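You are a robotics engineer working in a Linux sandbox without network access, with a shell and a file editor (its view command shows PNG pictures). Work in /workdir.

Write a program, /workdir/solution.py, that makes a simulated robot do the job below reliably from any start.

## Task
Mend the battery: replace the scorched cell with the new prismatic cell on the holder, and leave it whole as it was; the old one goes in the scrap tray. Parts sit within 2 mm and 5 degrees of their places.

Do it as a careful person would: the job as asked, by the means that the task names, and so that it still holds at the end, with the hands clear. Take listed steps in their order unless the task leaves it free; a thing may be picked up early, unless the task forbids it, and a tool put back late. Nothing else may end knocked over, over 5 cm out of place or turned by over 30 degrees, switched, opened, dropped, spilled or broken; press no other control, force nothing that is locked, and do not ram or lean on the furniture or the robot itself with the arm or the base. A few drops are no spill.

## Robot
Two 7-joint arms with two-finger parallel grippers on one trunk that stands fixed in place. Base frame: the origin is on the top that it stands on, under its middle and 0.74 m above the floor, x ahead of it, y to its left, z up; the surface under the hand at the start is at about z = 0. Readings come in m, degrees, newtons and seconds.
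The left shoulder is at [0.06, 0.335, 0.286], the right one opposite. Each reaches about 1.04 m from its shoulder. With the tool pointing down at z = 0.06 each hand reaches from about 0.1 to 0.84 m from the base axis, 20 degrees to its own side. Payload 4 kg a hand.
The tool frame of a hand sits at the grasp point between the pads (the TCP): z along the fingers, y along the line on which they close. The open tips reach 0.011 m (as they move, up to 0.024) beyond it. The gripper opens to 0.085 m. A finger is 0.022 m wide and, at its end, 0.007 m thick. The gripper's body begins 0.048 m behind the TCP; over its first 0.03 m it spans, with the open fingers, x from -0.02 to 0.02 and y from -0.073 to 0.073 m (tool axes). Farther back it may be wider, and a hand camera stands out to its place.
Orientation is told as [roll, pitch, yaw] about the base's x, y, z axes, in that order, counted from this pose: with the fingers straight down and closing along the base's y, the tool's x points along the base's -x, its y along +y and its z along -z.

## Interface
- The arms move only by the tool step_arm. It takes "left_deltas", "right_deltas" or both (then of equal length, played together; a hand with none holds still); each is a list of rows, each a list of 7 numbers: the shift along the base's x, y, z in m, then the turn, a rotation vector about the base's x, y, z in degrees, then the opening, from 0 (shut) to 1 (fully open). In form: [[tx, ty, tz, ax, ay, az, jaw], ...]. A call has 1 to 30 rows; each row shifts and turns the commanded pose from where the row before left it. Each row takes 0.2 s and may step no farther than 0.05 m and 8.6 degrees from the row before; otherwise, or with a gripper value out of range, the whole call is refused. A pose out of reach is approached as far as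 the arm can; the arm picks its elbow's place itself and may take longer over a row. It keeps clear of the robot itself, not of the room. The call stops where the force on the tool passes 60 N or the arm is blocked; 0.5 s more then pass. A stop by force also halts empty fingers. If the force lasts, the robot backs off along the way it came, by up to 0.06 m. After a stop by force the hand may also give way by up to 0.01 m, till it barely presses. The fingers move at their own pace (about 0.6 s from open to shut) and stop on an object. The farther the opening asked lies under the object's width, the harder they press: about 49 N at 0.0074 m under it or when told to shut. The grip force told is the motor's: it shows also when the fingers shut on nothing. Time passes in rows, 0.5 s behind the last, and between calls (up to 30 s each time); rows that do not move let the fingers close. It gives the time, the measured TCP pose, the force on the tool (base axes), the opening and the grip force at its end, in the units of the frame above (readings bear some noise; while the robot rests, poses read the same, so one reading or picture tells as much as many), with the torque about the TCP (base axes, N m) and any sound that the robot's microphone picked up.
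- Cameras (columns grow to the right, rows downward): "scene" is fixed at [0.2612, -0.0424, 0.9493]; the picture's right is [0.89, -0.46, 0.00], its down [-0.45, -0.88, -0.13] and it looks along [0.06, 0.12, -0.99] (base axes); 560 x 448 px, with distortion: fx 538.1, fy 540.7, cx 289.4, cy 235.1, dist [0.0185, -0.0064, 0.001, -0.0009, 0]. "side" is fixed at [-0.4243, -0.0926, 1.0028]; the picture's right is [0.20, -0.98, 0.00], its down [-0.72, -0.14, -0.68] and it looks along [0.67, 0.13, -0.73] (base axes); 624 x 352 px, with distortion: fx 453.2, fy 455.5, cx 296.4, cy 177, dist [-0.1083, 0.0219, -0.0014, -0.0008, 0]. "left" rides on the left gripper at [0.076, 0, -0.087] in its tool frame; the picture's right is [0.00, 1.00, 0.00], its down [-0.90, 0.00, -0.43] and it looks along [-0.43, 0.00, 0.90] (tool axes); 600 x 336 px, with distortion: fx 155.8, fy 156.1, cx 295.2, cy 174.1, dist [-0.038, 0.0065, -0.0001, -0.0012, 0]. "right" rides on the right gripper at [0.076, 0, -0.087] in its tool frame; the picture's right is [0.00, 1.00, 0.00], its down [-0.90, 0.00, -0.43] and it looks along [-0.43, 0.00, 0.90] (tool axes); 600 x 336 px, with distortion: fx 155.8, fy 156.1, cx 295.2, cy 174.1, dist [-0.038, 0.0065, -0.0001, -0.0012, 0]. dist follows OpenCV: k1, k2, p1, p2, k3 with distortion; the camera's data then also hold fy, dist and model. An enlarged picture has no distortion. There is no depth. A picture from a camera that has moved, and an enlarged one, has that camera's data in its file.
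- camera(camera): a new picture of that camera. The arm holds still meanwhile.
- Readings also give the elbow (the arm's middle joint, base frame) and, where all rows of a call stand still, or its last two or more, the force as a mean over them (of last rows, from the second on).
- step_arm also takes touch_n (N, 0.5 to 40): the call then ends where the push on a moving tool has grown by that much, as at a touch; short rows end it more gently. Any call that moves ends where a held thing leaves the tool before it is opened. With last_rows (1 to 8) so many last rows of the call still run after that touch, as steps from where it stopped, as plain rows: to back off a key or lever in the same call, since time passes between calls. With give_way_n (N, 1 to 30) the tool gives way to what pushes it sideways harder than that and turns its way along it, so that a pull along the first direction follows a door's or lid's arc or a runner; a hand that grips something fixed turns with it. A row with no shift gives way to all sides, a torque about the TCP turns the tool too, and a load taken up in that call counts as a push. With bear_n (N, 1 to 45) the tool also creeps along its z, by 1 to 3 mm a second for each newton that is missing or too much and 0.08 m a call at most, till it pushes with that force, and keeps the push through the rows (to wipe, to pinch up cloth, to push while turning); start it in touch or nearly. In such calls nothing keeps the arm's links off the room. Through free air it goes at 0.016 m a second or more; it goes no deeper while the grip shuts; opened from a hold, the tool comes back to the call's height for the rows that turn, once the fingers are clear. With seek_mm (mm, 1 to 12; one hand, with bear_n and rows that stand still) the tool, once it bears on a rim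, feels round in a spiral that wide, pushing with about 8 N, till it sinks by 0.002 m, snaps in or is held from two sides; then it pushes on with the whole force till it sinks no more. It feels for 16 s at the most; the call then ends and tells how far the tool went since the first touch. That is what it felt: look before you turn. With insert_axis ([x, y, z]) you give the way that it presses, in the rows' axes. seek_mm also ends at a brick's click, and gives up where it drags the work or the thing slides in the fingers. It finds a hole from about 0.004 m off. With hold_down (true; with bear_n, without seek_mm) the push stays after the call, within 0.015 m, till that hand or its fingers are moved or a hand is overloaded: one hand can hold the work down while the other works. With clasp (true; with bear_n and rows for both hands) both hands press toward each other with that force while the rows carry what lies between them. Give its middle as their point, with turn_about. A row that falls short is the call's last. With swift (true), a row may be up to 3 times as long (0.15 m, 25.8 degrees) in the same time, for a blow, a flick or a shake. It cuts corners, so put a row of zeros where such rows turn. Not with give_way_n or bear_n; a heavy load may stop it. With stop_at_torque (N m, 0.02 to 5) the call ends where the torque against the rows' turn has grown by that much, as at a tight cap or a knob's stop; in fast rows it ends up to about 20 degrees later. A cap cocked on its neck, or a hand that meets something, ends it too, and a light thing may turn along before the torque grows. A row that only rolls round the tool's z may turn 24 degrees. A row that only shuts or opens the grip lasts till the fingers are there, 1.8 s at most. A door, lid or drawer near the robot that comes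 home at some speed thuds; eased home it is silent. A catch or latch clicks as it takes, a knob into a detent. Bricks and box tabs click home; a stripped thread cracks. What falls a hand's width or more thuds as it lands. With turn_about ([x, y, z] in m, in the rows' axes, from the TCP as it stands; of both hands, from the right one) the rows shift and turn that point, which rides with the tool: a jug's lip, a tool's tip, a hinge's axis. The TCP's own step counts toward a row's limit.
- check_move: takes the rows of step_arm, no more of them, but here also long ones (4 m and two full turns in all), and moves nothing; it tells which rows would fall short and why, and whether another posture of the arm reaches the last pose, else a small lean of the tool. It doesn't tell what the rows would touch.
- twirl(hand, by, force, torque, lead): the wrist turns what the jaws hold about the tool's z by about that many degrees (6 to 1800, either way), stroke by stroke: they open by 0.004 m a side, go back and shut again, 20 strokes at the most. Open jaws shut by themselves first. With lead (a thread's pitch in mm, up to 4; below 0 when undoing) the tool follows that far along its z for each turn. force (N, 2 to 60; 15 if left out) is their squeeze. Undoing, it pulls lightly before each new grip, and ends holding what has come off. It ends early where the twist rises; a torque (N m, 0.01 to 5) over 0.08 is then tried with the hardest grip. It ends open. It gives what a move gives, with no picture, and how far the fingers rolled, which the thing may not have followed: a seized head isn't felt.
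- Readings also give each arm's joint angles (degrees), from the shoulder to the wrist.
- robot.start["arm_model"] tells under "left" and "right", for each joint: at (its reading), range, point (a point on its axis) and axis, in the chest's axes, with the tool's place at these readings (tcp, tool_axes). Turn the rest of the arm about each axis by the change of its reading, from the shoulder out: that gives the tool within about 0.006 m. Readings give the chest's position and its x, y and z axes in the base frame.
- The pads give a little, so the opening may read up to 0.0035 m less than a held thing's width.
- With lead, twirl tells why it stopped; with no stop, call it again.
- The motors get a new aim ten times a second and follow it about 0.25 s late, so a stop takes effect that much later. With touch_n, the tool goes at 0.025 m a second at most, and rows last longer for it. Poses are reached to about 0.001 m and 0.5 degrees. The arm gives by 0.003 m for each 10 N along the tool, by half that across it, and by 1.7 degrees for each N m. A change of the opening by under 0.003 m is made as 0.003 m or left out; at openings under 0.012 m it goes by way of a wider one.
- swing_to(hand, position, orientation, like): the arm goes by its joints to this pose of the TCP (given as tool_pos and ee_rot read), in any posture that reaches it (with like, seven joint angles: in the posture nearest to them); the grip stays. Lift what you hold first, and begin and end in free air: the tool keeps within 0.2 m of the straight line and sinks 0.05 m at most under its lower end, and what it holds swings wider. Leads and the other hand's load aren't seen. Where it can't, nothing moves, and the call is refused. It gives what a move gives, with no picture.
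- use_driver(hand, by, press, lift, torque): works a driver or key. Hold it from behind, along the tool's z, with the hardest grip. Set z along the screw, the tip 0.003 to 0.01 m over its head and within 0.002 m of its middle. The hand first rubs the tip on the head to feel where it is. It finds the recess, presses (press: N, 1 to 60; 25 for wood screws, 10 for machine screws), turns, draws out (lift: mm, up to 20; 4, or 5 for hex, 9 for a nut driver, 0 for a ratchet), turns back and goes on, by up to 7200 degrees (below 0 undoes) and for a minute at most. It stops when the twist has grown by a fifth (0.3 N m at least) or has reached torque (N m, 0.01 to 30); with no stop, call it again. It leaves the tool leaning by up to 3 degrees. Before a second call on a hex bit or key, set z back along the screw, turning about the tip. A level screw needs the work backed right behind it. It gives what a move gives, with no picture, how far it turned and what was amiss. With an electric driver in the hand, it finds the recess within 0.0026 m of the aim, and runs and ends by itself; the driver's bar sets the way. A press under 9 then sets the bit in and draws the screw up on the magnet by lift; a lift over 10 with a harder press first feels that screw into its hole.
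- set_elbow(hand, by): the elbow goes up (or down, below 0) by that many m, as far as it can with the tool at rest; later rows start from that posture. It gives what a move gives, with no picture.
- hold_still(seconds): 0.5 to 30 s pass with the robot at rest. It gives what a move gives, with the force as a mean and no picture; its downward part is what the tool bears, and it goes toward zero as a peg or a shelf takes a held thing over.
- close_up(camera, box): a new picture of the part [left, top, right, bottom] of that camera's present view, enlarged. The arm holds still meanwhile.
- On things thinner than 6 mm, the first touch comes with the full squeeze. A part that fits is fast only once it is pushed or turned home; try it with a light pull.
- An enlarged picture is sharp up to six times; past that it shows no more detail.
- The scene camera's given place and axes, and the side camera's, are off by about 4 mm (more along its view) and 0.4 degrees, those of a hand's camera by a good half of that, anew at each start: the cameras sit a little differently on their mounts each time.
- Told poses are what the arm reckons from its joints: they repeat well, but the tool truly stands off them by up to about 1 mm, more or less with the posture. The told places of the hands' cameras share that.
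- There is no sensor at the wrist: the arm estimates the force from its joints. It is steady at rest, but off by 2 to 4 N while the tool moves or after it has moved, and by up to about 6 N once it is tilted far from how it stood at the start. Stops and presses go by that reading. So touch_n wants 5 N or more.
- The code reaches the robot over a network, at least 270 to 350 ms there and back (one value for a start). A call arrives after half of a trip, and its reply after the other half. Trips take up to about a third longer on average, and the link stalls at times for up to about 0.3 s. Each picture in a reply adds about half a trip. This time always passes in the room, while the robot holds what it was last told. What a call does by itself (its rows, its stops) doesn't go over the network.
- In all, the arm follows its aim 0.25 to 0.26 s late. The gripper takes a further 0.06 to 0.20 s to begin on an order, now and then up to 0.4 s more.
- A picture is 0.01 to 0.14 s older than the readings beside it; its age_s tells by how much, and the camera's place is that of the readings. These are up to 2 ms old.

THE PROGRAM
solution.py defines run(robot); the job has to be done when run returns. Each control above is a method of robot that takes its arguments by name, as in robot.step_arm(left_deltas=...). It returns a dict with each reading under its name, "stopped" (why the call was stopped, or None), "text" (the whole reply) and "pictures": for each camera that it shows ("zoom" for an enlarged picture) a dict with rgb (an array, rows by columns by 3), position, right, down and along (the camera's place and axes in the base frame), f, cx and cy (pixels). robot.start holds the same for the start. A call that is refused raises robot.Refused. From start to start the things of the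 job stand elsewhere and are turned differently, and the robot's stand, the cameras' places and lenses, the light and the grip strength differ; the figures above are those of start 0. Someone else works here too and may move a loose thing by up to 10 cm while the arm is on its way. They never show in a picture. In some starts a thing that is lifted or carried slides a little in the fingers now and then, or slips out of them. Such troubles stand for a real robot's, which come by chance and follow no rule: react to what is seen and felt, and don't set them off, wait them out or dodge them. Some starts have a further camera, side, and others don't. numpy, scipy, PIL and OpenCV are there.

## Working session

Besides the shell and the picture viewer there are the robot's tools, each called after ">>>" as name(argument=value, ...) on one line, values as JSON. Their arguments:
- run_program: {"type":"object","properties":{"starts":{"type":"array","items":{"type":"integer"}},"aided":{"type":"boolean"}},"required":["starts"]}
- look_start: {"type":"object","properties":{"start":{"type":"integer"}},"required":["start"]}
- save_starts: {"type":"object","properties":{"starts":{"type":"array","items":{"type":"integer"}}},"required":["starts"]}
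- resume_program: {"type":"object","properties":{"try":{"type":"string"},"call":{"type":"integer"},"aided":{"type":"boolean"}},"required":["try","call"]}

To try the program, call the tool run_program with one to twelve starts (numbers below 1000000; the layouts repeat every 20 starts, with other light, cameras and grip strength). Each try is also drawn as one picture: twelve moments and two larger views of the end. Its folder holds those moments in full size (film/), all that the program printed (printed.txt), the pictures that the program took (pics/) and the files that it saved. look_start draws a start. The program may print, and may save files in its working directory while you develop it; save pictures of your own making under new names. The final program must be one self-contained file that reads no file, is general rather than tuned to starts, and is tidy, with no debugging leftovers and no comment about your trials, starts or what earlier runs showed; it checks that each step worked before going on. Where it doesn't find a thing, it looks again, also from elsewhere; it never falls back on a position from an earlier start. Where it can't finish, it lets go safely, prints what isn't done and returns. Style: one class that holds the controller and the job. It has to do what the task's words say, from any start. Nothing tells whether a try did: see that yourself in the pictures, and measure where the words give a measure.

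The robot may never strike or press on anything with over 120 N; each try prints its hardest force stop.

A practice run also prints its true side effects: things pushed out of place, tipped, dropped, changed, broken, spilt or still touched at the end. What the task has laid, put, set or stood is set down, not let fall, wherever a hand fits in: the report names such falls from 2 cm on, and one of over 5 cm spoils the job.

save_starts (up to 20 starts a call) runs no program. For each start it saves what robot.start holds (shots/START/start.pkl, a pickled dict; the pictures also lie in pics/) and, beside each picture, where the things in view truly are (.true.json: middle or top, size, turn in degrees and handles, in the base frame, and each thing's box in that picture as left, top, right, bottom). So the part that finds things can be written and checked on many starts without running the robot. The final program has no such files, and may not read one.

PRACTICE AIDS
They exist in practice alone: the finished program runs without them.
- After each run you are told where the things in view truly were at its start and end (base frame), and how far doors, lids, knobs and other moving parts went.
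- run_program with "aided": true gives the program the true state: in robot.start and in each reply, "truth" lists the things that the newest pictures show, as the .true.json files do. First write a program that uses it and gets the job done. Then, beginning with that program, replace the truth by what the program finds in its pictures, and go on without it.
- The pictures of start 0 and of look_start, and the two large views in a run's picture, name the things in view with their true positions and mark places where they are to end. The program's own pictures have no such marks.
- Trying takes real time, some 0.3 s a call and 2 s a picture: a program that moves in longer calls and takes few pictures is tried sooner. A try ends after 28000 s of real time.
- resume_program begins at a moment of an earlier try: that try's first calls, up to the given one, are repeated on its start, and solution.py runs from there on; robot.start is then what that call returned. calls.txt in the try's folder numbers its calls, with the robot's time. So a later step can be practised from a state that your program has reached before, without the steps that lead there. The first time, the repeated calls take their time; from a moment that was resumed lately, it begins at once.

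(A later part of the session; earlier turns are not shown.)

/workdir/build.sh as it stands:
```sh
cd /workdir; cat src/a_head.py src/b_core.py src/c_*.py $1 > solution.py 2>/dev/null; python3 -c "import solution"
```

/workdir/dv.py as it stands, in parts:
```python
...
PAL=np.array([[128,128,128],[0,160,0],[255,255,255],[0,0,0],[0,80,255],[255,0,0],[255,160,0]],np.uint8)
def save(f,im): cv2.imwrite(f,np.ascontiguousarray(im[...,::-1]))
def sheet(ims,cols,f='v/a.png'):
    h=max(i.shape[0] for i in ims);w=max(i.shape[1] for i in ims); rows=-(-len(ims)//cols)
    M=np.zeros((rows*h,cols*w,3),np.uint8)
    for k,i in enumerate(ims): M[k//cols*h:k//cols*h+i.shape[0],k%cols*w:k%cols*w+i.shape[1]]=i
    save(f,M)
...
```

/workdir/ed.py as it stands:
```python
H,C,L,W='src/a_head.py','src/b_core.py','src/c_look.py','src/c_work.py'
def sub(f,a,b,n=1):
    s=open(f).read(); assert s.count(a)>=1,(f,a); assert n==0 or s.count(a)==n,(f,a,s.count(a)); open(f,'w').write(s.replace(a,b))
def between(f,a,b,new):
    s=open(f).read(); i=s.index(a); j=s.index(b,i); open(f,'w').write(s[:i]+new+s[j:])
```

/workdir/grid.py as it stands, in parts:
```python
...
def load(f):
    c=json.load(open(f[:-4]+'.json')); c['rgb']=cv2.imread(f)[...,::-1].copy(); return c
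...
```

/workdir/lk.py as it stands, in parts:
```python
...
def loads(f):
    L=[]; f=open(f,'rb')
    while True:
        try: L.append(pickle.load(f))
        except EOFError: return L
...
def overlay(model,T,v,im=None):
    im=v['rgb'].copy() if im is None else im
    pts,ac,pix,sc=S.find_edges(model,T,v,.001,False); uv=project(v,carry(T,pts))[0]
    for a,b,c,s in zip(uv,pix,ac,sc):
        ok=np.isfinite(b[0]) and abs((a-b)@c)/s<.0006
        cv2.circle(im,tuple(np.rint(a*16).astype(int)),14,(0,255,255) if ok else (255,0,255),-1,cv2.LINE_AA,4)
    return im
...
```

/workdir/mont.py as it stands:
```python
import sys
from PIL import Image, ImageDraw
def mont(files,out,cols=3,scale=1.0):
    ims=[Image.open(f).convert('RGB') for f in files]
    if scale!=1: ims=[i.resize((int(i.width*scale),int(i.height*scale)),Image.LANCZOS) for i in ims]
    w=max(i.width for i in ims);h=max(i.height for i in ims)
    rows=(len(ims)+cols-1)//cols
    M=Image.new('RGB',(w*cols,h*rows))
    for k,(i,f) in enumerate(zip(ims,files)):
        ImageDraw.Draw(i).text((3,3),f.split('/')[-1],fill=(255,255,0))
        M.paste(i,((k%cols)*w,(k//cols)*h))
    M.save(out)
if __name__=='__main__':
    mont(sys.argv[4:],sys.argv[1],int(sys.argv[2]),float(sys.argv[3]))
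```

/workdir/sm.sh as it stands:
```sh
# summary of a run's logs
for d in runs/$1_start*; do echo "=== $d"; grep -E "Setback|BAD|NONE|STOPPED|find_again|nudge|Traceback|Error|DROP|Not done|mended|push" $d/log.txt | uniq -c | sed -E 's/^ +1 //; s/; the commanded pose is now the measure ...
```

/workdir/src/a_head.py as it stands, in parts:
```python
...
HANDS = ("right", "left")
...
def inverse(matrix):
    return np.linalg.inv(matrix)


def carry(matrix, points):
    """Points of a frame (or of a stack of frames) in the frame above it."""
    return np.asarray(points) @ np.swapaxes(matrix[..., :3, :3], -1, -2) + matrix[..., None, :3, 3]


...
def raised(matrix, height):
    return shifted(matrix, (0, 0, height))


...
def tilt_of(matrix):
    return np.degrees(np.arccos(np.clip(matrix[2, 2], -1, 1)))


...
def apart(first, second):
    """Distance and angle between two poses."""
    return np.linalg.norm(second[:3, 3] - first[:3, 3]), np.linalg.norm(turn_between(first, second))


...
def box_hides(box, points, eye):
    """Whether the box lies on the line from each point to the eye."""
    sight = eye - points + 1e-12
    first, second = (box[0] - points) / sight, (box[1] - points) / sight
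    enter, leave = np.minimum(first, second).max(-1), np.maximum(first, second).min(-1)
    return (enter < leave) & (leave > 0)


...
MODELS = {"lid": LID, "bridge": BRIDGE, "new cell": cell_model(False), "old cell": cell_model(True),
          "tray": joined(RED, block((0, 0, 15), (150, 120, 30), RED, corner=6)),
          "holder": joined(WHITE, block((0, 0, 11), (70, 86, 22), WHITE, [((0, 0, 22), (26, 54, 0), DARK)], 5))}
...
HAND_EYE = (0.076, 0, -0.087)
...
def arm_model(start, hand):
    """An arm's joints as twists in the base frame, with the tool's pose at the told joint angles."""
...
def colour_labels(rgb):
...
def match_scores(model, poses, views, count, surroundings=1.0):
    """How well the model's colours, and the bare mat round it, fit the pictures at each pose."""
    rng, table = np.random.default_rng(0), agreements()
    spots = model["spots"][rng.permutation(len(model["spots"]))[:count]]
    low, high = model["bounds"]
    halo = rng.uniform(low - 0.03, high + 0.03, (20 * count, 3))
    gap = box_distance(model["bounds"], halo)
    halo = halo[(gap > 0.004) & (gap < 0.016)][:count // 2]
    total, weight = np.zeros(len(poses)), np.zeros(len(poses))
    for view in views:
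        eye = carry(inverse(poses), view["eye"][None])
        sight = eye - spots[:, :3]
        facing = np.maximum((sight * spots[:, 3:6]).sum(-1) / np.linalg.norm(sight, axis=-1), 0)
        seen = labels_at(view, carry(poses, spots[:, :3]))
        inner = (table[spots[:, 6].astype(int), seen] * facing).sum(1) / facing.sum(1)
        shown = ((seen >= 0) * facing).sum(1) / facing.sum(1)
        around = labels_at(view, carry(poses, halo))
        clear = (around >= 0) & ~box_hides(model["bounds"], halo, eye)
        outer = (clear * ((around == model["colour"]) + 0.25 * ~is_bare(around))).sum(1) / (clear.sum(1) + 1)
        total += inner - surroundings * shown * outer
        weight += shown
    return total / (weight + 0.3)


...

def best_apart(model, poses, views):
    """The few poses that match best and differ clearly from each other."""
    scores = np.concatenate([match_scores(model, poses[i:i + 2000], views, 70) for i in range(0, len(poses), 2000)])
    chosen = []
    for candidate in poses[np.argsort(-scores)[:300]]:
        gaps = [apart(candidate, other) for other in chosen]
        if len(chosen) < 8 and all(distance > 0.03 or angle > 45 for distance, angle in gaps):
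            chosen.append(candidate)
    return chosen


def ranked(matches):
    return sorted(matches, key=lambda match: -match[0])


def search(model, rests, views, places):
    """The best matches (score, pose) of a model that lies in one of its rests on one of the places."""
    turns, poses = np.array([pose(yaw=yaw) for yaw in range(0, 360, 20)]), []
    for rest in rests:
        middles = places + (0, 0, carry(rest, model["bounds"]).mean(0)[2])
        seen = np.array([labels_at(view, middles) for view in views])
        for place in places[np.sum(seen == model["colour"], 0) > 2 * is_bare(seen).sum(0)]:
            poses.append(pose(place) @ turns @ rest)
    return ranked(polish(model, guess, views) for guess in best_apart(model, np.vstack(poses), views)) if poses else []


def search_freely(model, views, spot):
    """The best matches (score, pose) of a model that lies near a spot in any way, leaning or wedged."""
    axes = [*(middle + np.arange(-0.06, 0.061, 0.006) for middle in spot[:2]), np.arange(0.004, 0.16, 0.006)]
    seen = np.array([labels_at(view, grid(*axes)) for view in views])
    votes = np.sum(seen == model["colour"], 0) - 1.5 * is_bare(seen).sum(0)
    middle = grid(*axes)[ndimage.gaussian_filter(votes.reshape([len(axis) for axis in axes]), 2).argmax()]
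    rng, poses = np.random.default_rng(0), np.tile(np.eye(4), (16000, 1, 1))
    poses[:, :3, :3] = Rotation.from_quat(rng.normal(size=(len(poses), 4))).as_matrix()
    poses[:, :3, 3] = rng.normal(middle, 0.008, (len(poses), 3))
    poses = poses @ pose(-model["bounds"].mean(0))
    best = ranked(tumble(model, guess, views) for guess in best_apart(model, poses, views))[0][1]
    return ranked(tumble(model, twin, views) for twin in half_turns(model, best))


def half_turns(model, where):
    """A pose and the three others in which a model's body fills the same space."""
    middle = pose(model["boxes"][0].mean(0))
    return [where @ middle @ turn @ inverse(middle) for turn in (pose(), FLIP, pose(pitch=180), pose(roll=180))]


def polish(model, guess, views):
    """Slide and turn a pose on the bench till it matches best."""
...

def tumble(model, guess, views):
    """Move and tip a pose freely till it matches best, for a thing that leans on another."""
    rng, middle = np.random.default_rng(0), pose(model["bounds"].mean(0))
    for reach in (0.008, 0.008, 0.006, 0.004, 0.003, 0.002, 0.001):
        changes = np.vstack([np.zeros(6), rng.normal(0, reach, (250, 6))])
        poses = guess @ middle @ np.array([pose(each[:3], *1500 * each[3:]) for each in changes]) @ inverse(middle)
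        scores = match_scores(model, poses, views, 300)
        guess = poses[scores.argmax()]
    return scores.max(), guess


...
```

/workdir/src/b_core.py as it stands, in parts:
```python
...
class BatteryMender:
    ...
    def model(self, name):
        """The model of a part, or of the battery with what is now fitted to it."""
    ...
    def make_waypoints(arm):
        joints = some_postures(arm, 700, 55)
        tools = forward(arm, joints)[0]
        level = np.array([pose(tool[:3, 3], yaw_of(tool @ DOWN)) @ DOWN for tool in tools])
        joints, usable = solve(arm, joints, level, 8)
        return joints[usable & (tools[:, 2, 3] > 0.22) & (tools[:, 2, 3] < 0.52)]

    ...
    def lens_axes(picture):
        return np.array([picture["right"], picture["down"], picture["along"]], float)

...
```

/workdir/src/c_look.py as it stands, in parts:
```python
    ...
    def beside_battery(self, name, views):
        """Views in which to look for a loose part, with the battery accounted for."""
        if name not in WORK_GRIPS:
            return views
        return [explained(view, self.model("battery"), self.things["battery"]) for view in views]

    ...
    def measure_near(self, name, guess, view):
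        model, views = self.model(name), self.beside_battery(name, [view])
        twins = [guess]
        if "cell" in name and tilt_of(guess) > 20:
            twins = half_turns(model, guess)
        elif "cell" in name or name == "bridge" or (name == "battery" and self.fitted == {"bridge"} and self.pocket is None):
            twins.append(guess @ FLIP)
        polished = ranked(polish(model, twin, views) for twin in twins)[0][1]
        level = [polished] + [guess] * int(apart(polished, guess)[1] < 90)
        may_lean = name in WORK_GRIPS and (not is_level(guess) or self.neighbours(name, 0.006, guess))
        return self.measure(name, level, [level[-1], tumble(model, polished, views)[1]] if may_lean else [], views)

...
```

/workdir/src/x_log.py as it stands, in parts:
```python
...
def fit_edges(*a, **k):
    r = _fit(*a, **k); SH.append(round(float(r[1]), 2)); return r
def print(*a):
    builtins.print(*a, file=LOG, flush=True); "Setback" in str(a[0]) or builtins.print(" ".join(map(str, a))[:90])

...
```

View /workdir/v/a.png

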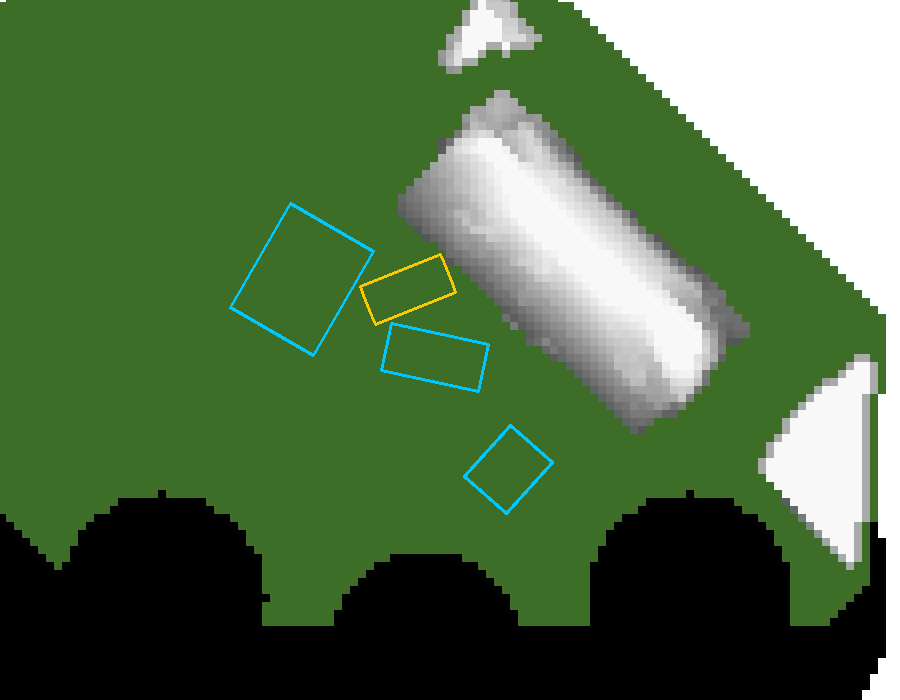

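```bash
cd /workdir && export OMP_NUM_THREADS=1; (python3 dry.py 0 1 2 3 4 5 6 7 8 9 > o1.txt 2>&1 &); python3 dry.py 10 11 12 13 14 15 16 17 18 19 > o2.txt 2>&1; sleep 20; cat o1.txt o2.txt | cut -c1-300
```

```text
0 2 3s cpu 299s 141 calls 14 sw case:l38 lid:r0 set(0.32,0.28) case:l38 bridge:r0 set(0.22,0.13) case:l38 old cell:r0 set(0.46,0.15) new cell:r0 fit bridge:r0 fit lid:r0 fit | [] The battery is mended.
1 2 4s cpu 290s 148 calls 21 sw case:r38 lid:l0 set(0.28,0.00) case:r38 bridge:l0 set(0.32,0.21) case:l38 old cell:r0 set(0.45,0.07) new cell:r0 fit bridge:r0 fit lid:r0 fit | [] The battery is mended.
2 2 4s cpu 287s 136 calls 9 sw case:l38 lid:r0 set(0.35,0.28) case:l38 bridge:r0 set(0.20,0.08) case:l38 old cell:r0 set(0.51,0.16) new cell:r0 fit bridge:r0 fit lid:l0 fit | [] The battery is mended.
3 2 17s cpu 352s 169 calls 26 sw case:l38 lid:r0 set(0.38,-0.18) case:l38 bridge:r0 set(0.19,0.11) case:l46 old cell:r12 set(0.35,0.12) new cell:r0 set(0.39,-0.02) new cell:l0 fit bridge:l15 fit lid:l0 fit | [] The battery is mended.
4 2 4s cpu 277s 139 calls 13 sw case:l38 lid:r0 set(0.33,0.22) case:l38 bridge:r0 set(0.19,0.13) case:l46 old cell:r0 set(0.51,0.16) new cell:r0 fit bridge:r0 fit lid:r0 fit | [] The battery is mended.
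5 2 6s cpu 385s 185 calls 30 sw new cell:r0 set(0.28,-0.02) lid:l0 nudge[ 0.024 -0.024 22.   ] case:r46 lid:l0 set(0.41,-0.20) case:r46 bridge:l0 set(0.56,-0.16) case:r46 old cell:l0 set(0.19,0.11) new cell:l0 fit bridge:l0 fit lid:l0 fit | ['Setback: there was no room to hold the case'] The battery
6 2 4s cpu 300s 149 calls 21 sw case:l38 lid:r0 set(0.32,0.21) case:l38 bridge:r0 set(0.31,-0.25) case:l38 old cell:r0 set(0.20,0.09) new cell:r0 fit bridge:l0 fit lid:r0 fit | [] The battery is mended.
7 2 4s cpu 292s 146 calls 18 sw case:l38 lid:r0 set(0.21,0.08) case:l38 bridge:r0 set(0.35,-0.27) case:l38 old cell:r0 set(0.38,0.09) new cell:l0 fit bridge:l0 fit lid:r0 fit | [] The battery is mended.
8 2 3s cpu 295s 146 calls 21 sw case:r53 lid:l0 set(0.47,0.06) case:r53 bridge:l0 set(0.21,-0.03) case:r53 old cell:l12 set(0.30,0.12) new cell:l0 fit bridge:l0 fit lid:l0 fit | [] The battery is mended.
10 2 4s cpu 295s 152 calls 24 sw case:l38 lid:r0 set(0.43,-0.27) case:l38 bridge:r0 set(0.20,-0.02) case:l46 old cell:r0 set(0.34,0.09) new cell:l0 fit bridge:l0 fit lid:r0 fit | [] The battery is mended.
11 2 6s cpu 359s 180 calls 50 sw case:l38 lid:r0 set(0.32,0.22) case:l46 bridge:r0 set(0.33,-0.01) case:l46 old cell:r12 set(0.20,0.09) new cell:r0 fit bridge:l0 fit lid:r0 fit | [] The battery is mended.
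12 2 6s cpu 318s 158 calls 32 sw case:r46 lid:l0 set(0.35,-0.30) case:r38 bridge:l0 set(0.30,0.25) case:r53 old cell:l12 set(0.16,0.05) new cell:r0 fit bridge:r0 fit lid:r0 fit | [] The battery is mended.
13 2 5s cpu 308s 146 calls 16 sw case:l38 lid:r0 set(0.54,0.13) case:l38 bridge:r0 set(0.36,0.26) case:l38 old cell:r0 set(0.34,0.07) new cell:l0 fit bridge:l15 fit lid:l0 fit | [] The battery is mended.
14 2 12s cpu 353s 172 calls 28 sw case:r38 lid:l0 set(0.31,-0.11) case:r38 bridge:l0 set(0.36,0.23) case:r38 old cell:l12 set(0.51,0.16) new cell:r20 set(0.45,0.01) new cell:r0 fit bridge:r0 fit lid:r0 fit | [] The battery is mended.
15 2 5s cpu 294s 156 calls 34 sw case:r53 lid:l0 set(0.42,0.19) case:r53 bridge:l0 set(0.61,0.17) case:r53 old cell:l12 set(0.25,0.17) new cell:l0 fit bridge:l0 fit lid:l0 fit | [] The battery is mended.
16 2 14s cpu 368s 183 calls 40 sw case:l38 lid:r0 set(0.35,-0.35) case:l38 bridge:r0 set(0.52,0.20) case:l38 old cell:r0 set(0.30,0.27) new cell:l30 set(0.33,-0.12) new cell:r0 fit bridge:l0 fit lid:r0 fit | [] The battery is mended.
17 2 8s cpu 345s 181 calls 53 sw case:l38 lid:r0 set(0.35,0.30) case:l38 bridge:r0 set(0.16,0.13) case:l38 old cell:r0 set(0.30,0.12) new cell:r0 fit bridge:l15 fit lid:l0 fit | [] The battery is mended.
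18 2 5s cpu 370s 178 calls 33 sw new cell:l0 set(0.29,-0.03) case:l38 lid:r0 set(0.35,0.29) case:l38 bridge:r0 set(0.36,-0.37) case:l38 old cell:r0 set(0.25,0.12) new cell:l0 fit bridge:r15 fit lid:l0 fit | [] The battery is mended.
19 2 3s cpu 268s 138 calls 12 sw case:l46 lid:r0 set(0.51,0.17) case:l46 bridge:r0 set(0.33,-0.21) case:l46 old cell:r0 set(0.39,0.00) new cell:r0 fit bridge:l0 fit lid:l0 fit | [] The battery is mended.
```

```bash
cd /workdir && tail -1 o1.txt | cut -c1-400; pgrep -f dry.py; sh build.sh "src/x_log.py src/x_drop.py"
```

```text
9 2 49s cpu 356s 171 calls 18 sw case:r38 lid:l0 set(0.47,0.08) new cell:l0 set(0.37,-0.03) bridge:l0 nudge[  0.      0.024 -22.   ] case:l46 bridge:r0 set(0.32,-0.21) case:l46 old cell:r0 set(0.30,0.12) new cell:r0 fit bridge:l0 fit lid:r0 fit | ['Setback: there was no room to hold the case'] The battery is mended.
```

>>> run_program(starts=[22,23,24,26], aided=true)

```text
start 22: the program ran to its end; ended at 932 s after 407 calls; force stops 0; side effects: none; picture: runs/023_start22/film.png
truly, at the start (base frame, m): battery case middle [0.348, 0.0, 0.031], turned -91.0 degrees; prismatic cell middle [0.247, -0.091, 0.044], turned -164.0 degrees; battery case lid middle [0.348, 0.0, 0.087], turned -91.0 degrees; scrap tray top [0.509, 0.156, 0.004], turned -135.0 degrees; leaflet middle [0.53, -0.213, 0.133], turned -145.0 degrees; scrap tray middle [0.509, 0.156, 0.015], turned -135.0 degrees; holder middle [0.148, -0.177, 0.011], turned -135.0 degrees
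truly, at the end (base frame, m): battery case middle [0.35, -0.002, 0.031], turned -92.0 degrees; prismatic cell middle [0.352, 0.039, 0.048], turned -92.0 degrees; prismatic cell middle [0.35, 0.012, 0.048], turned 88.0 degrees; prismatic cell middle [0.361, -0.017, 0.069], turned -92.0 degrees; prismatic cell middle [0.348, -0.045, 0.048], turned 88.0 degrees; contact bridge middle [0.2, 0.079, 0.01], turned -32.0 degrees; battery case lid middle [0.349, 0.279, 0.039], turned -32.0 degrees; scorched cell middle [0.509, 0.154, 0.048], turned -91.0 degrees; scrap tray top [0.51, 0.156, 0.004], turned -135.0 degrees; scrap tray middle [0.51, 0.156, 0.015], turned -135.0 degrees
Not done: put in the new cell; put the bridge back; put the lid back

start 23: the program ran to its end; ended at 624 s after 325 calls; force stops 0; side effects: none; picture: runs/023_start23/film.png
truly, at the start (base frame, m): battery case middle [0.21, -0.171, 0.031], turned -110.0 degrees; prismatic cell middle [0.422, -0.383, 0.044], turned 65.0 degrees; battery case lid middle [0.21, -0.171, 0.087], turned -110.0 degrees; scrap tray top [0.35, 0.12, 0.004], turned -90.0 degrees; leaflet middle [0.567, -0.125, 0.133], turned -86.0 degrees; holder middle [0.33, -0.37, 0.011], turned -90.0 degrees; scrap tray middle [0.35, 0.12, 0.015], turned -90.0 degrees; seal bin middle [0.66, -0.68, 0.025], turned -90.0 degrees
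truly, at the end (base frame, m): battery case middle [0.209, -0.174, 0.031], turned -110.0 degrees; prismatic cell middle [0.224, -0.134, 0.048], turned -110.0 degrees; prismatic cell middle [0.214, -0.16, 0.048], turned 70.0 degrees; prismatic cell middle [0.205, -0.187, 0.048], turned -110.0 degrees; prismatic cell middle [0.195, -0.213, 0.048], turned 70.0 degrees; contact bridge middle [0.209, -0.174, 0.095], turned -110.0 degrees; battery case lid middle [0.209, -0.174, 0.087], turned -110.0 degrees; scorched cell middle [0.35, 0.12, 0.048], turned 90.0 degrees; scrap tray top [0.35, 0.12, 0.004], turned -90.0 degrees; scrap tray middle [0.35, 0.12, 0.015], turned -90.0 degrees
The battery is mended.

start 24: the simulator could not run this start; take another

start 26: the program ran to its end; ended at 534 s after 283 calls; force stops 0; side effects: none; picture: runs/023_start26/film.png
truly, at the start (base frame, m): battery case middle [0.352, -0.082, 0.031], turned -7.0 degrees; prismatic cell middle [0.464, -0.177, 0.044], turned 70.0 degrees; battery case lid middle [0.352, -0.082, 0.087], turned -7.0 degrees; scrap tray top [0.198, 0.085, 0.004], turned -45.0 degrees; leaflet middle [0.587, 0.018, 0.133], turned -48.0 degrees; scrap tray middle [0.198, 0.085, 0.015], turned -45.0 degrees; holder middle [0.53, -0.276, 0.011], turned -45.0 degrees
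truly, at the end (base frame, m): battery case middle [0.355, -0.086, 0.031], turned -7.0 degrees; prismatic cell middle [0.369, -0.088, 0.048], turned -7.0 degrees; battery case lid middle [0.355, -0.086, 0.087], turned -7.0 degrees; scorched cell middle [0.2, 0.086, 0.048], turned 134.0 degrees; scrap tray top [0.198, 0.085, 0.004], turned -45.0 degrees; holder middle [0.53, -0.276, 0.011], turned -45.0 degrees
The battery is mended.
```

```bash
cd /workdir; sh sm.sh 023 260
```

```text
=== runs/023_start22
[169 320s] DROP new cell from [348.8 -16.2 112.9]
Setback: the new cell slipped out of the right hand
[183 336s] inspect new cell [349.8 -15.9  23.6] [0.1, 0.07, 0.09, 0.09, 0.02, 0.04, 0.27, 0.19] NONE d[-11.2   1.1  -1.4] yaw0.1 tilt0.0/59.0 BAD
[207 398s] inspect new cell [512. 156.   4.] [0.08, 0.12] NONE d[160. 117.   0.] yaw-158.0 tilt0.0/0.0 BAD
[207 398s] inspect new cell [ 401.1 -381.    12. ] [] NONE d[  44. -293.  -36.] yaw-166.0 tilt90.0/0.0 BAD
[238 487s] inspect new cell [516. 158.   4.] [0.09, 0.13] NONE d[164. 119.  -0.] yaw-146.0 tilt0.0/0.0 BAD
[238 487s] inspect new cell [ 403.  -375.3   12. ] [] NONE d[  40. -289.  -36.] yaw-158.0 tilt90.0/0.0 BAD
[238 487s] find_again new cell False TRUE [([0.352, 0.039, 0.048], -92.0, 0), ([0.35, 0.012, 0.048], 88.0, 0), ([0.361, -0.017, 0.069], -92.0, 59), ([0.348, -0.045, 0.048], 88.0, 0)]
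Setback: cannot find the new cell
[250 507s] inspect new cell [512. 138.   4.] [0.16, 0.16] NONE d[160.  99.  -0.] yaw60.0 tilt0.0/0.0 BAD
[257 525s] inspect new cell [349.8 -15.9  23.6] [0.06, 0.05, 0.04, 0.04, 0.04, 0.0, 0.24, 0.28] NONE d[-11.2   1.1  -1.4] yaw0.1 tilt0.0/59.0 BAD
[277 570s] inspect new cell [512. 162.   4.] [0.13, 0.08] NONE d[160. 123.  -0.] yaw-136.0 tilt0.0/0.0 BAD
[277 570s] inspect new cell [ 396.1 -379.6   12. ] [] NONE d[  42. -291.  -36.] yaw-170.0 tilt90.0/0.0 BAD
[312 664s] inspect new cell [512. 162.   4.] [0.15, 0.16] NONE d[160. 123.  -0.] yaw-136.0 tilt0.0/0.0 BAD
[312 664s] find_again new cell False TRUE [([0.352, 0.039, 0.048], -92.0, 0), ([0.35, 0.012, 0.048], 88.0, 0), ([0.361, -0.017, 0.069], -92.0, 59), ([0.348, -0.045, 0.048], 88.0, 0)]
Setback: cannot find the new cell
[324 682s] inspect new cell [508. 146.   4.] [0.07, 0.05] NONE d[156. 107.  -0.] yaw22.0 tilt0.0/0.0 BAD
[329 700s] inspect new cell [349.8 -15.9  23.6] [0.08, 0.05, 0.01, 0.0, 0.01, 0.01, 0.25, 0.27] NONE d[-11.2   1.1  -1.4] yaw0.1 tilt0.0/59.0 BAD
[355 759s] inspect new cell [510. 162.   4.] [0.05, 0.07] NONE d[158. 123.  -0.] yaw-138.0 tilt0.0/0.0 BAD
[355 759s] inspect new cell [ 403.  -375.3   12. ] [] NONE d[  40. -289.  -36.] yaw-158.0 tilt90.0/0.0 BAD
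[385 844s] inspect new cell [512. 162.   4.] [0.09, 0.07] NONE d[160. 123.  -0.] yaw-140.0 tilt0.0/0.0 BAD
[385 844s] inspect new cell [ 403.  -375.3   12. ] [] NONE d[  40. -289.  -36.] yaw-158.0 tilt90.0/0.0 BAD
[385 844s] find_again new cell False TRUE [([0.352, 0.039, 0.048], -92.0, 0), ([0.35, 0.012, 0.048], 88.0, 0), ([0.361, -0.017, 0.069], -92.0, 59), ([0.348, -0.045, 0.048], 88.0, 0)]
Setback: cannot find the new cell
[398 873s] inspect new cell [512. 138.   4.] [0.05, 0.05] NONE d[160.  99.  -0.] yaw62.0 tilt0.0/0.0 BAD
[406 896s] inspect new cell [349.8 -15.9  23.6] [0.24, 0.13, 0.26, 0.06, 0.02, 0.14, 0.39, 0.41] d[-12.5  25.6 -15.2] yaw-179.4 tilt175.8/0.0 BAD
[406 896s] find_again new cell (([338. , -17.4,  76.7]), 176, ('battery',), 'd[-12.5  25.6 -15.2] yaw-179.4 tilt175.8/0.0 BAD') TRUE [([0.352, 0.039, 0.048], -92.0, 0), ([0.35, 0.012, 0.048], 88.0, 0), ([0.361, -0.017, 0.069], -92.0, 59), ([0.348, -0.045, 0.04
[406 896s] push_clear new cell
[406 896s] pushed False
Setback: no hand could get at the new cell where it lay
[406 896s] push_clear new cell
[406 896s] pushed False
Setback: no hand could get at the new cell where it lay
[406 896s] push_clear new cell
[406 896s] pushed False
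Setback: no hand could get at the new cell where it lay
[406 896s] push_clear new cell
[406 896s] pushed False
Setback: no hand could get at the new cell where it lay
[406 896s] push_clear new cell
[406 896s] pushed False
Setback: no hand could get at the new cell where it lay
[406 896s] push_clear new cell
[406 896s] pushed False
Setback: no hand could get at the new cell where it lay
[406 896s] push_clear new cell
[406 896s] pushed False
Setback: no hand could get at the new cell where it lay
[406 896s] push_clear new cell
[406 896s] pushed False
Setback: no hand could get at the new cell where it lay
Not done: put in the new cell; put the bridge back; put the lid back
=== runs/023_start23
[237 475s] look bridge [0.29, 0.01] NONE d[ 25.6 -45.7   1.3] yaw0.9 tilt0.0/0.0 BAD
Setback: the bridge is not where it was
[248 496s] find_again bridge (([164.5, 154.8,   1.8]), 0, (), 'd[ 0.5 -1.2  1.8] yaw0.4 tilt0.0/0.0') TRUE [([0.164, 0.156, 0.01], -51.0, 0)]
The battery is mended.
=== runs/023_start26
[154 305s] look tray [1.0, 0.99] moved 3.5 d[ 2.7 -2.3  0.8] yaw0.1 tilt0.0/0.0 BAD
The battery is mended.
```

```bash
cd /workdir && ls runs/023_start22/pics | sed -n 30,60p | tr '\n' ' '; sed -n '/DROP/,+6p' runs/023_start22/log.txt | cut -c1-200; sed -n 165,185p runs/023_start22/calls.txt | cut -c1-160
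```

```text
029_right.png 036_left.json 036_left.png 038_left.json 038_left.png 041_left.json 041_left.png 042_scene.json 042_scene.png 043_side.json 043_side.png 051_zoom.json 051_zoom.png 062_zoom.json 062_zoom.png 080_zoom.json 080_zoom.png 090_zoom.json 090_zoom.png 098_zoom.json 098_zoom.png 108_zoom.json 108_zoom.png 127_zoom.json 127_zoom.png 136_zoom.json 136_zoom.png 138_zoom.json 138_zoom.png 148_zoom.json 148_zoom.png [169 320s] DROP new cell from [348.8 -16.2 112.9]
Setback: the new cell slipped out of the right hand
[183 336s] inspect new cell [349.8 -15.9  23.6] [0.1, 0.07, 0.09, 0.09, 0.02, 0.04, 0.27, 0.19] NONE d[-11.2   1.1  -1.4] yaw0.1 tilt0.0/59.0 BAD
[207 398s] inspect new cell [512. 156.   4.] [0.08, 0.12] NONE d[160. 117.   0.] yaw-158.0 tilt0.0/0.0 BAD
[207 398s] inspect new cell [ 401.1 -381.    12. ] [] NONE d[  44. -293.  -36.] yaw-166.0 tilt90.0/0.0 BAD
[238 487s] inspect new cell [516. 158.   4.] [0.09, 0.13] NONE d[164. 119.  -0.] yaw-146.0 tilt0.0/0.0 BAD
[238 487s] inspect new cell [ 403.  -375.3   12. ] [] NONE d[  40. -289.  -36.] yaw-158.0 tilt90.0/0.0 BAD
165 315.4 s step_arm
166 315.7 s close_up
167 316.2 s close_up
168 317.8 s step_arm
169 320.4 s step_arm
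170 322.4 s step_arm
171 322.7 s camera
172 323.1 s camera
173 323.5 s camera
174 324.0 s camera
175 325.8 s step_arm
176 327.4 s step_arm
177 327.6 s close_up
178 328.1 s camera
179 328.7 s camera
180 331.2 s step_arm
181 331.6 s close_up
182 336.1 s step_arm
183 336.4 s close_up
184 343.4 s swing_to
185 347.1 s swing_to
```

```bash
cd /workdir && ls runs/023_start22/pics | grep png | sed -n '28,40p' | tr '\n' ' '; cd runs/023_start22/pics; python3 /workdir/mont.py /workdir/v/a.png 2 1 $(ls 17[5-9]_zoom.png 18[0-3]_zoom.png)
```

```text
136_zoom.png 138_zoom.png 148_zoom.png 158_zoom.png 176_zoom.png 177_zoom.png 185_zoom.png 186_zoom.png 190_zoom.png 197_zoom.png 200_zoom.png 201_zoom.png 206_scene.png ls: cannot access '18[0-3]_zoom.png': No such file or directory
```

View /workdir/v/a.png

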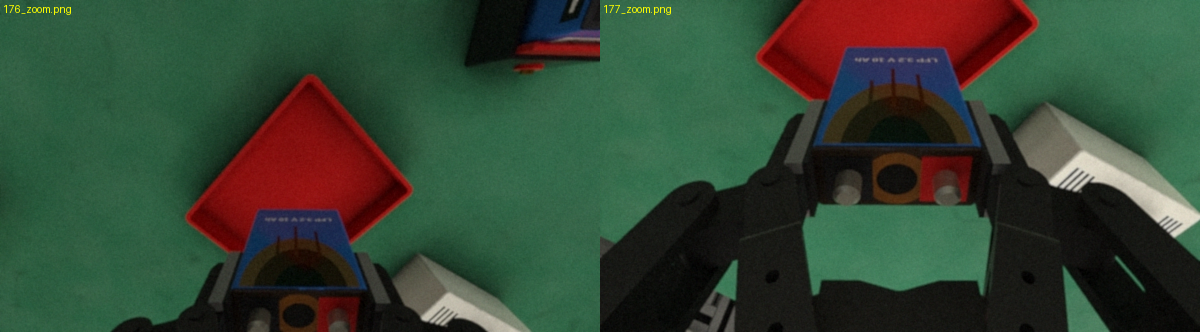

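```bash
cd /workdir/runs/023_start22/pics; ls | grep png | sed -n '38,52p' | tr '\n' ' '; python3 /workdir/mont.py /workdir/v/a.png 2 1 $(ls | grep zoom.png | awk -F_ '$1>205' | head -4)
```

```text
200_zoom.png 201_zoom.png 206_scene.png 207_right.png 208_left.png 209_side.png 212_zoom.png 213_right.png 214_left.png 216_zoom.png 218_zoom.png 224_right.png 226_right.png 229_right.png 231_left.png 
```

View /workdir/v/a.png

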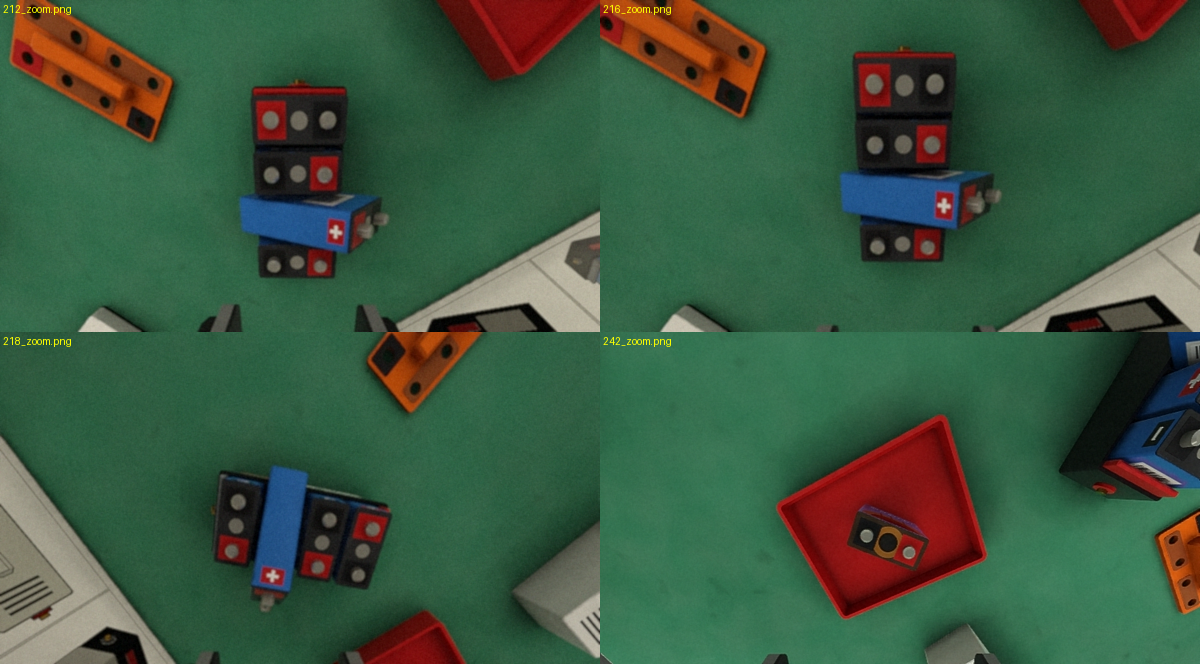

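```bash
cd /workdir && cat lk.py; cat runs/023_start22/pics/216_zoom.json | tr -d '\n ' | cut -c1-600
```

```text
"""offline bench on saved looks"""
import glob,pickle,sys,time
from dv import PAL,save,sheet,eul
import solution as S
from solution import *
np.set_printoptions(precision=2,suppress=True,linewidth=200)
def loads(f):
    L=[]; f=open(f,'rb')
    while True:
        try: L.append(pickle.load(f))
        except EOFError: return L
def looks(pat='runs/0*/looks.pkl',want=lambda l:True):
    for f in sorted(glob.glob(pat)):
        for l in loads(f):
            l['run']=f.split('/')[1]
            if want(l): yield l
def unpack(l):
    v=dict(l['view']); v['rgb']=cv2.imdecode(v['smooth'],1); v['smooth']=v['rgb'].astype(np.float32); v['labels']=colour_labels(v['smooth']); v['cover']=cv2.imdecode(v['cover'],-1).astype(np.float32)/5000
    return v
def overlay(model,T,v,im=None):
    im=v['rgb'].copy() if im is None else im
    pts,ac,pix,sc=S.find_edges(model,T,v,.001,False); uv=project(v,carry(T,pts))[0]
    for a,b,c,s in zip(uv,pix,ac,sc):
        ok=np.isfinite(b[0]) and abs((a-b)@c)/s<.0006
        cv2.circle(im,tuple(np.rint(a*16).astype(int)),14,(0,255,255) if ok else (255,0,255),-1,cv2.LINE_AA,4)
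    return im
def mender(l):
    m=BatteryMender.__new__(BatteryMender); m.fitted,m.pocket,m.seats,m.things,m.models=l['fitted'],l['pocket'],l['seats'],l['things'],MC; return m
MC={}
def err(l,T):
    name=l['name']; best=None
    for t in l['truth'] or []:
        if "centre" not in t or {"battery":"case","new cell":"prismatic","old cell":"scorched"}.get(name,name) not in t["name"] or (name=="battery" and "lid" in t["name"]): continue
        c=carry(T,(CASE if name=="battery" else MODELS[name])["bounds"]).mean(0); d=(c-t["centre"])*1000
        sym=180 if name in("lid","tray") or (name=="battery" and "lid" in l['fitted']) else 360
        if best is None or np.linalg.norm(d)<np.linalg.norm(best[:3]):
            best=np.r_[d,(yaw_of(T)-t["yaw"]+sym/2)%sym-sym/2 if tilt_of(T)<20 else 0,tilt_of(T)-t.get("tilt",0)]
    return best
def label(im,s): cv2.putText(im,s,(4,14),0,.45,(255,255,0),1,cv2.LINE_AA); return im
{"position":[0.3508,0.0191,0.2844],"right":[0.9994,-0.0351,0.0024],"down":[-0.0328,-0.9033,0.4275],"along":[-0.0128,-0.4274,-0.904],"f":340.1,"cx":301.3,"cy":289.4,"age_s":0.023}
```

```bash
cd /workdir && cat > rp.py <<'EOF'
"""rebuild views from a run's saved pictures"""
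from lk import *
import json,os
def state(run,k=-1):
    st=loads(f'runs/{run}/states.pkl')[k]; m=BatteryMender.__new__(BatteryMender); m.__dict__.update(st); m.models={}
    m.__dict__.update(pickle.load(open(f'runs/{run}/big.pkl','rb'))); start=pickle.load(open(f'runs/{run}/start.pkl','rb'))
    m.lenses=start['pictures']; m.arms={h:arm_model(start,h) for h in HANDS}; m.waypoints={h:m.make_waypoints(m.arms[h]) for h in HANDS}; m.start=start
    return m
def pic(m,run,name,hand):
    j=json.load(open(f'runs/{run}/pics/{name}.json')); rgb=cv2.imread(f'runs/{run}/pics/{name}.png')[...,::-1].copy()
    axes=m.lens_axes(j); R=m.eyes[hand][1].T@axes; R=Rotation.from_matrix(R.T).as_matrix()
    eye=np.array(j['position'])+R@(m.eyes[hand][0]-HAND_EYE)
    sm=cv2.GaussianBlur(rgb.astype(np.float32),(0,0),.7)
    return dict(eye=eye,axes=axes,focal=np.array([j['f']]*2),centre=np.array([j['cx'],j['cy']]),dist=np.zeros(5),smooth=sm,rgb=rgb,labels=colour_labels(sm),cover=np.full(sm.shape[:2],9,np.float32))
EOF
cat > t5.py <<'EOF'
from rp import *
run='023_start22'; m=state(run,-3)
print(m.fitted,list(m.things))
views=[pic(m,run,n,h) for n,h in (('216_zoom','right'),('218_zoom',sys.argv[1]))]
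name='new cell'; model=MODELS[name]
V=m.beside_battery(name,views)
spot=carry(raised(m.things['battery']@m.seats[name],.02),model['bounds']).mean(0)
t=time.time(); L=search_freely(model,V,spot); print(time.time()-t)
ims=[]
for s,w in L[:2]:
    w2,sh=fit_edges(model,w,V,[.005]*3+[6]*3)
    print(round(s,2),carry(w,model['bounds']).mean(0)*1000,tilt_of(w),round(sh,2),carry(w2,model['bounds']).mean(0)*1000,tilt_of(w2),match_scores(model,w2[None],V,400,0))
    ims+=[overlay(model,w2,v) for v in V]
ims+=[np.array(list(PAL)+[(255,255,0)]*8,np.uint8)[v['labels']] for v in V]
save('v/a.png',sheet(ims,2)) if 0 else cv2.imwrite('v/a.png',np.vstack([np.hstack(ims[i:i+2]) for i in range(0,len(ims),2)])[...,::-1])
EOF
sed -n 180,184p runs/023_start22/calls.txt; OMP_NUM_THREADS=1 python3 t5.py right
```

```text
180 331.2 s step_arm
181 331.6 s close_up
182 336.1 s step_arm
183 336.4 s close_up
184 343.4 s swing_to
set() ['battery', 'tray', 'holder', 'lid', 'bridge', 'old cell', 'new cell']
3.4592249393463135
0.64 [334.63 -21.75  25.14] 173.90508588968925 0.1 [333.12 -22.04  25.17] 173.887621701285
0.57 [336.54 -16.92  16.06] 173.57228224087942 0.0 [336.54 -16.92  16.06] 173.572282240879
```

View /workdir/v/a.png

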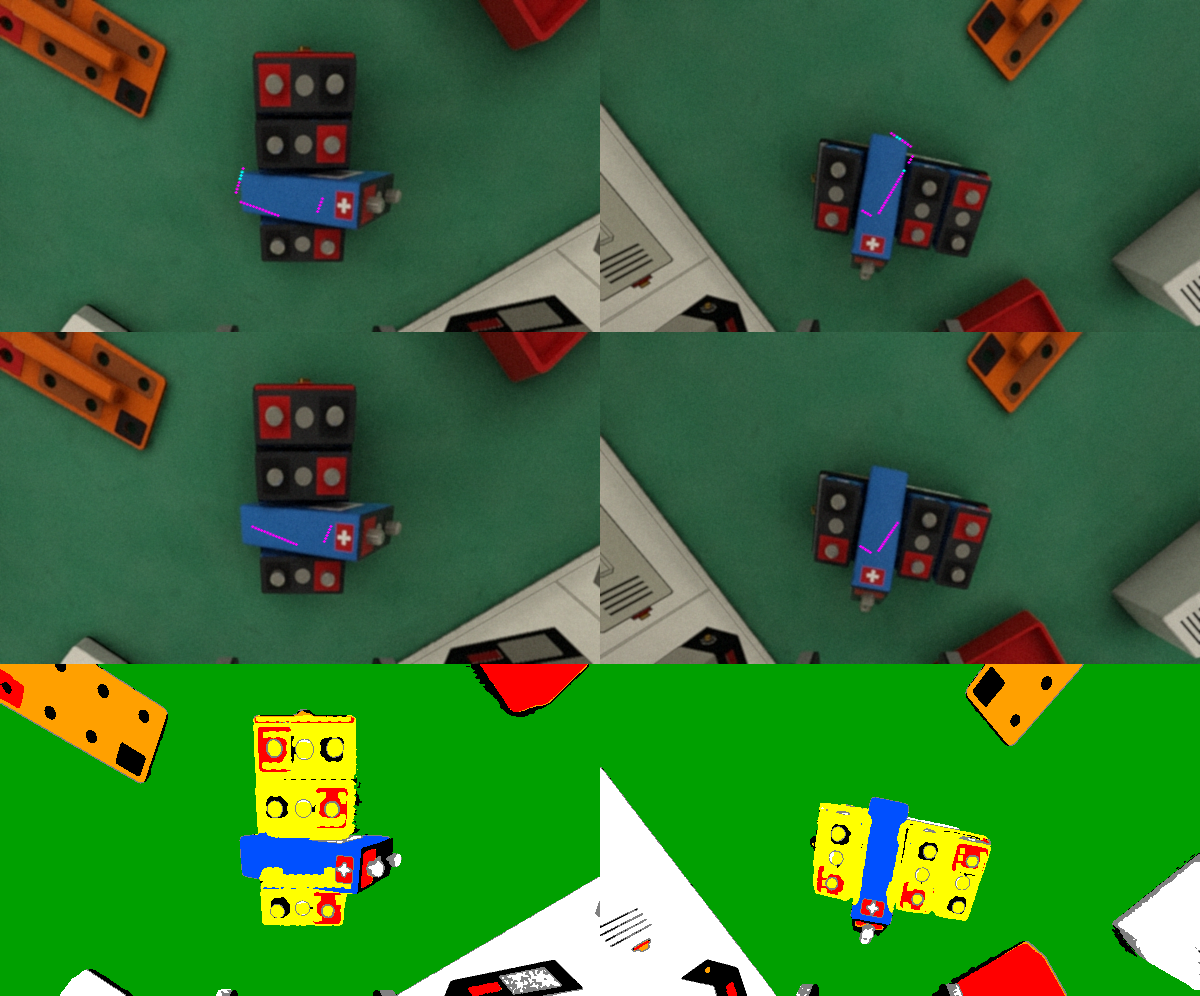

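```bash
cd /workdir && python3 - <<'EOF'
from ed import *
sub(H,'''        total += inner - surroundings * shown * outer
''','''        if "clues" in view:
            outer += ~box_hides(model["boxes"][0], carry(inverse(poses), view["clues"]), eye) @ view["clue weights"]
        total += inner - surroundings * shown * outer
''') if 0 else None
between(H,'def best_apart(model, poses, views):','def ranked','''def best_apart(poses, rate):
    """The few poses that rate best and differ clearly from each other."""
    scores = np.concatenate([rate(poses[i:i + 2000], 70) for i in range(0, len(poses), 2000)])
    chosen = []
    for candidate in poses[np.argsort(-scores)[:300]]:
        gaps = [apart(candidate, other) for other in chosen]
        if len(chosen) < 8 and all(distance > 0.03 or angle > 45 for distance, angle in gaps):
            chosen.append(candidate)
    return chosen


''')
sub(H,'''    return ranked(polish(model, guess, views) for guess in best_apart(model, np.vstack(poses), views)) if poses else []
''','''    guesses = best_apart(np.vstack(poses), rating(model, views)) if poses else []
    return ranked(polish(model, guess, views) for guess in guesses)
''')
sub(H,'def best_apart(poses, rate):','''def rating(model, views, spot=None):
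    """A function that rates poses from a count of spots; near a spot, they are also to account for the model's colour."""
    clues = []
    for view in views if spot is not None else ():
        rows, columns = np.nonzero(view["labels"] == model["colour"])
        rays = np.c_[(np.c_[columns, rows] - view["centre"]) / view["focal"], np.ones(len(rows))] @ view["axes"]
        rays /= np.linalg.norm(rays, axis=1, keepdims=True)
        rays = rays[np.linalg.norm(np.cross(rays, spot - view["eye"]), axis=1) < 0.07]
        clues += [(view["eye"] + rays[::len(rays) // 50 + 1], view["eye"][None])] if len(rays) else []

    def rate(poses, count):
        frames = inverse(poses)
        claimed = sum(box_hides(model["boxes"][0], carry(frames, far), carry(frames, eye)).mean(1) for far, eye in clues)
        return match_scores(model, poses, views, count) + claimed / len(views)

    return rate


def best_apart(poses, rate):''')
sub(H,'''    best = ranked(tumble(model, guess, views) for guess in best_apart(model, poses, views))[0][1]
    return ranked(tumble(model, twin, views) for twin in half_turns(model, best))
''','''    rate = rating(model, views, middle)
    best = ranked(tumble(model, guess, rate) for guess in best_apart(poses, rate))[0][1]
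    return ranked(tumble(model, twin, rate) for twin in half_turns(model, best))
''')
sub(H,'def tumble(model, guess, views):\n    """Move and tip a pose freely till it matches best,','def tumble(model, guess, rate):\n    """Move and tip a pose freely till it rates best,')
sub(H,'        scores = match_scores(model, poses, views, 300)\n        guess = poses','        scores = rate(poses, 300)\n        guess = poses')
sub(L,'tumble(model, polished, views)[1]]','tumble(model, polished, rating(model, views))[1]]')
EOF
sh build.sh; OMP_NUM_THREADS=1 python3 t5.py right
```

```text
set() ['battery', 'tray', 'holder', 'lid', 'bridge', 'old cell', 'new cell']
3.8377792835235596
1.48 [357.23 -18.03  48.54] 81.1905357602262 0.24 [356.88 -16.2   43.57] 82.81414443257465 [0.52]
1.43 [355.2  -19.33  50.85] 88.23499384641948 0.21 [355.31 -17.43  51.25] 87.35021395390281 [0.55]
```

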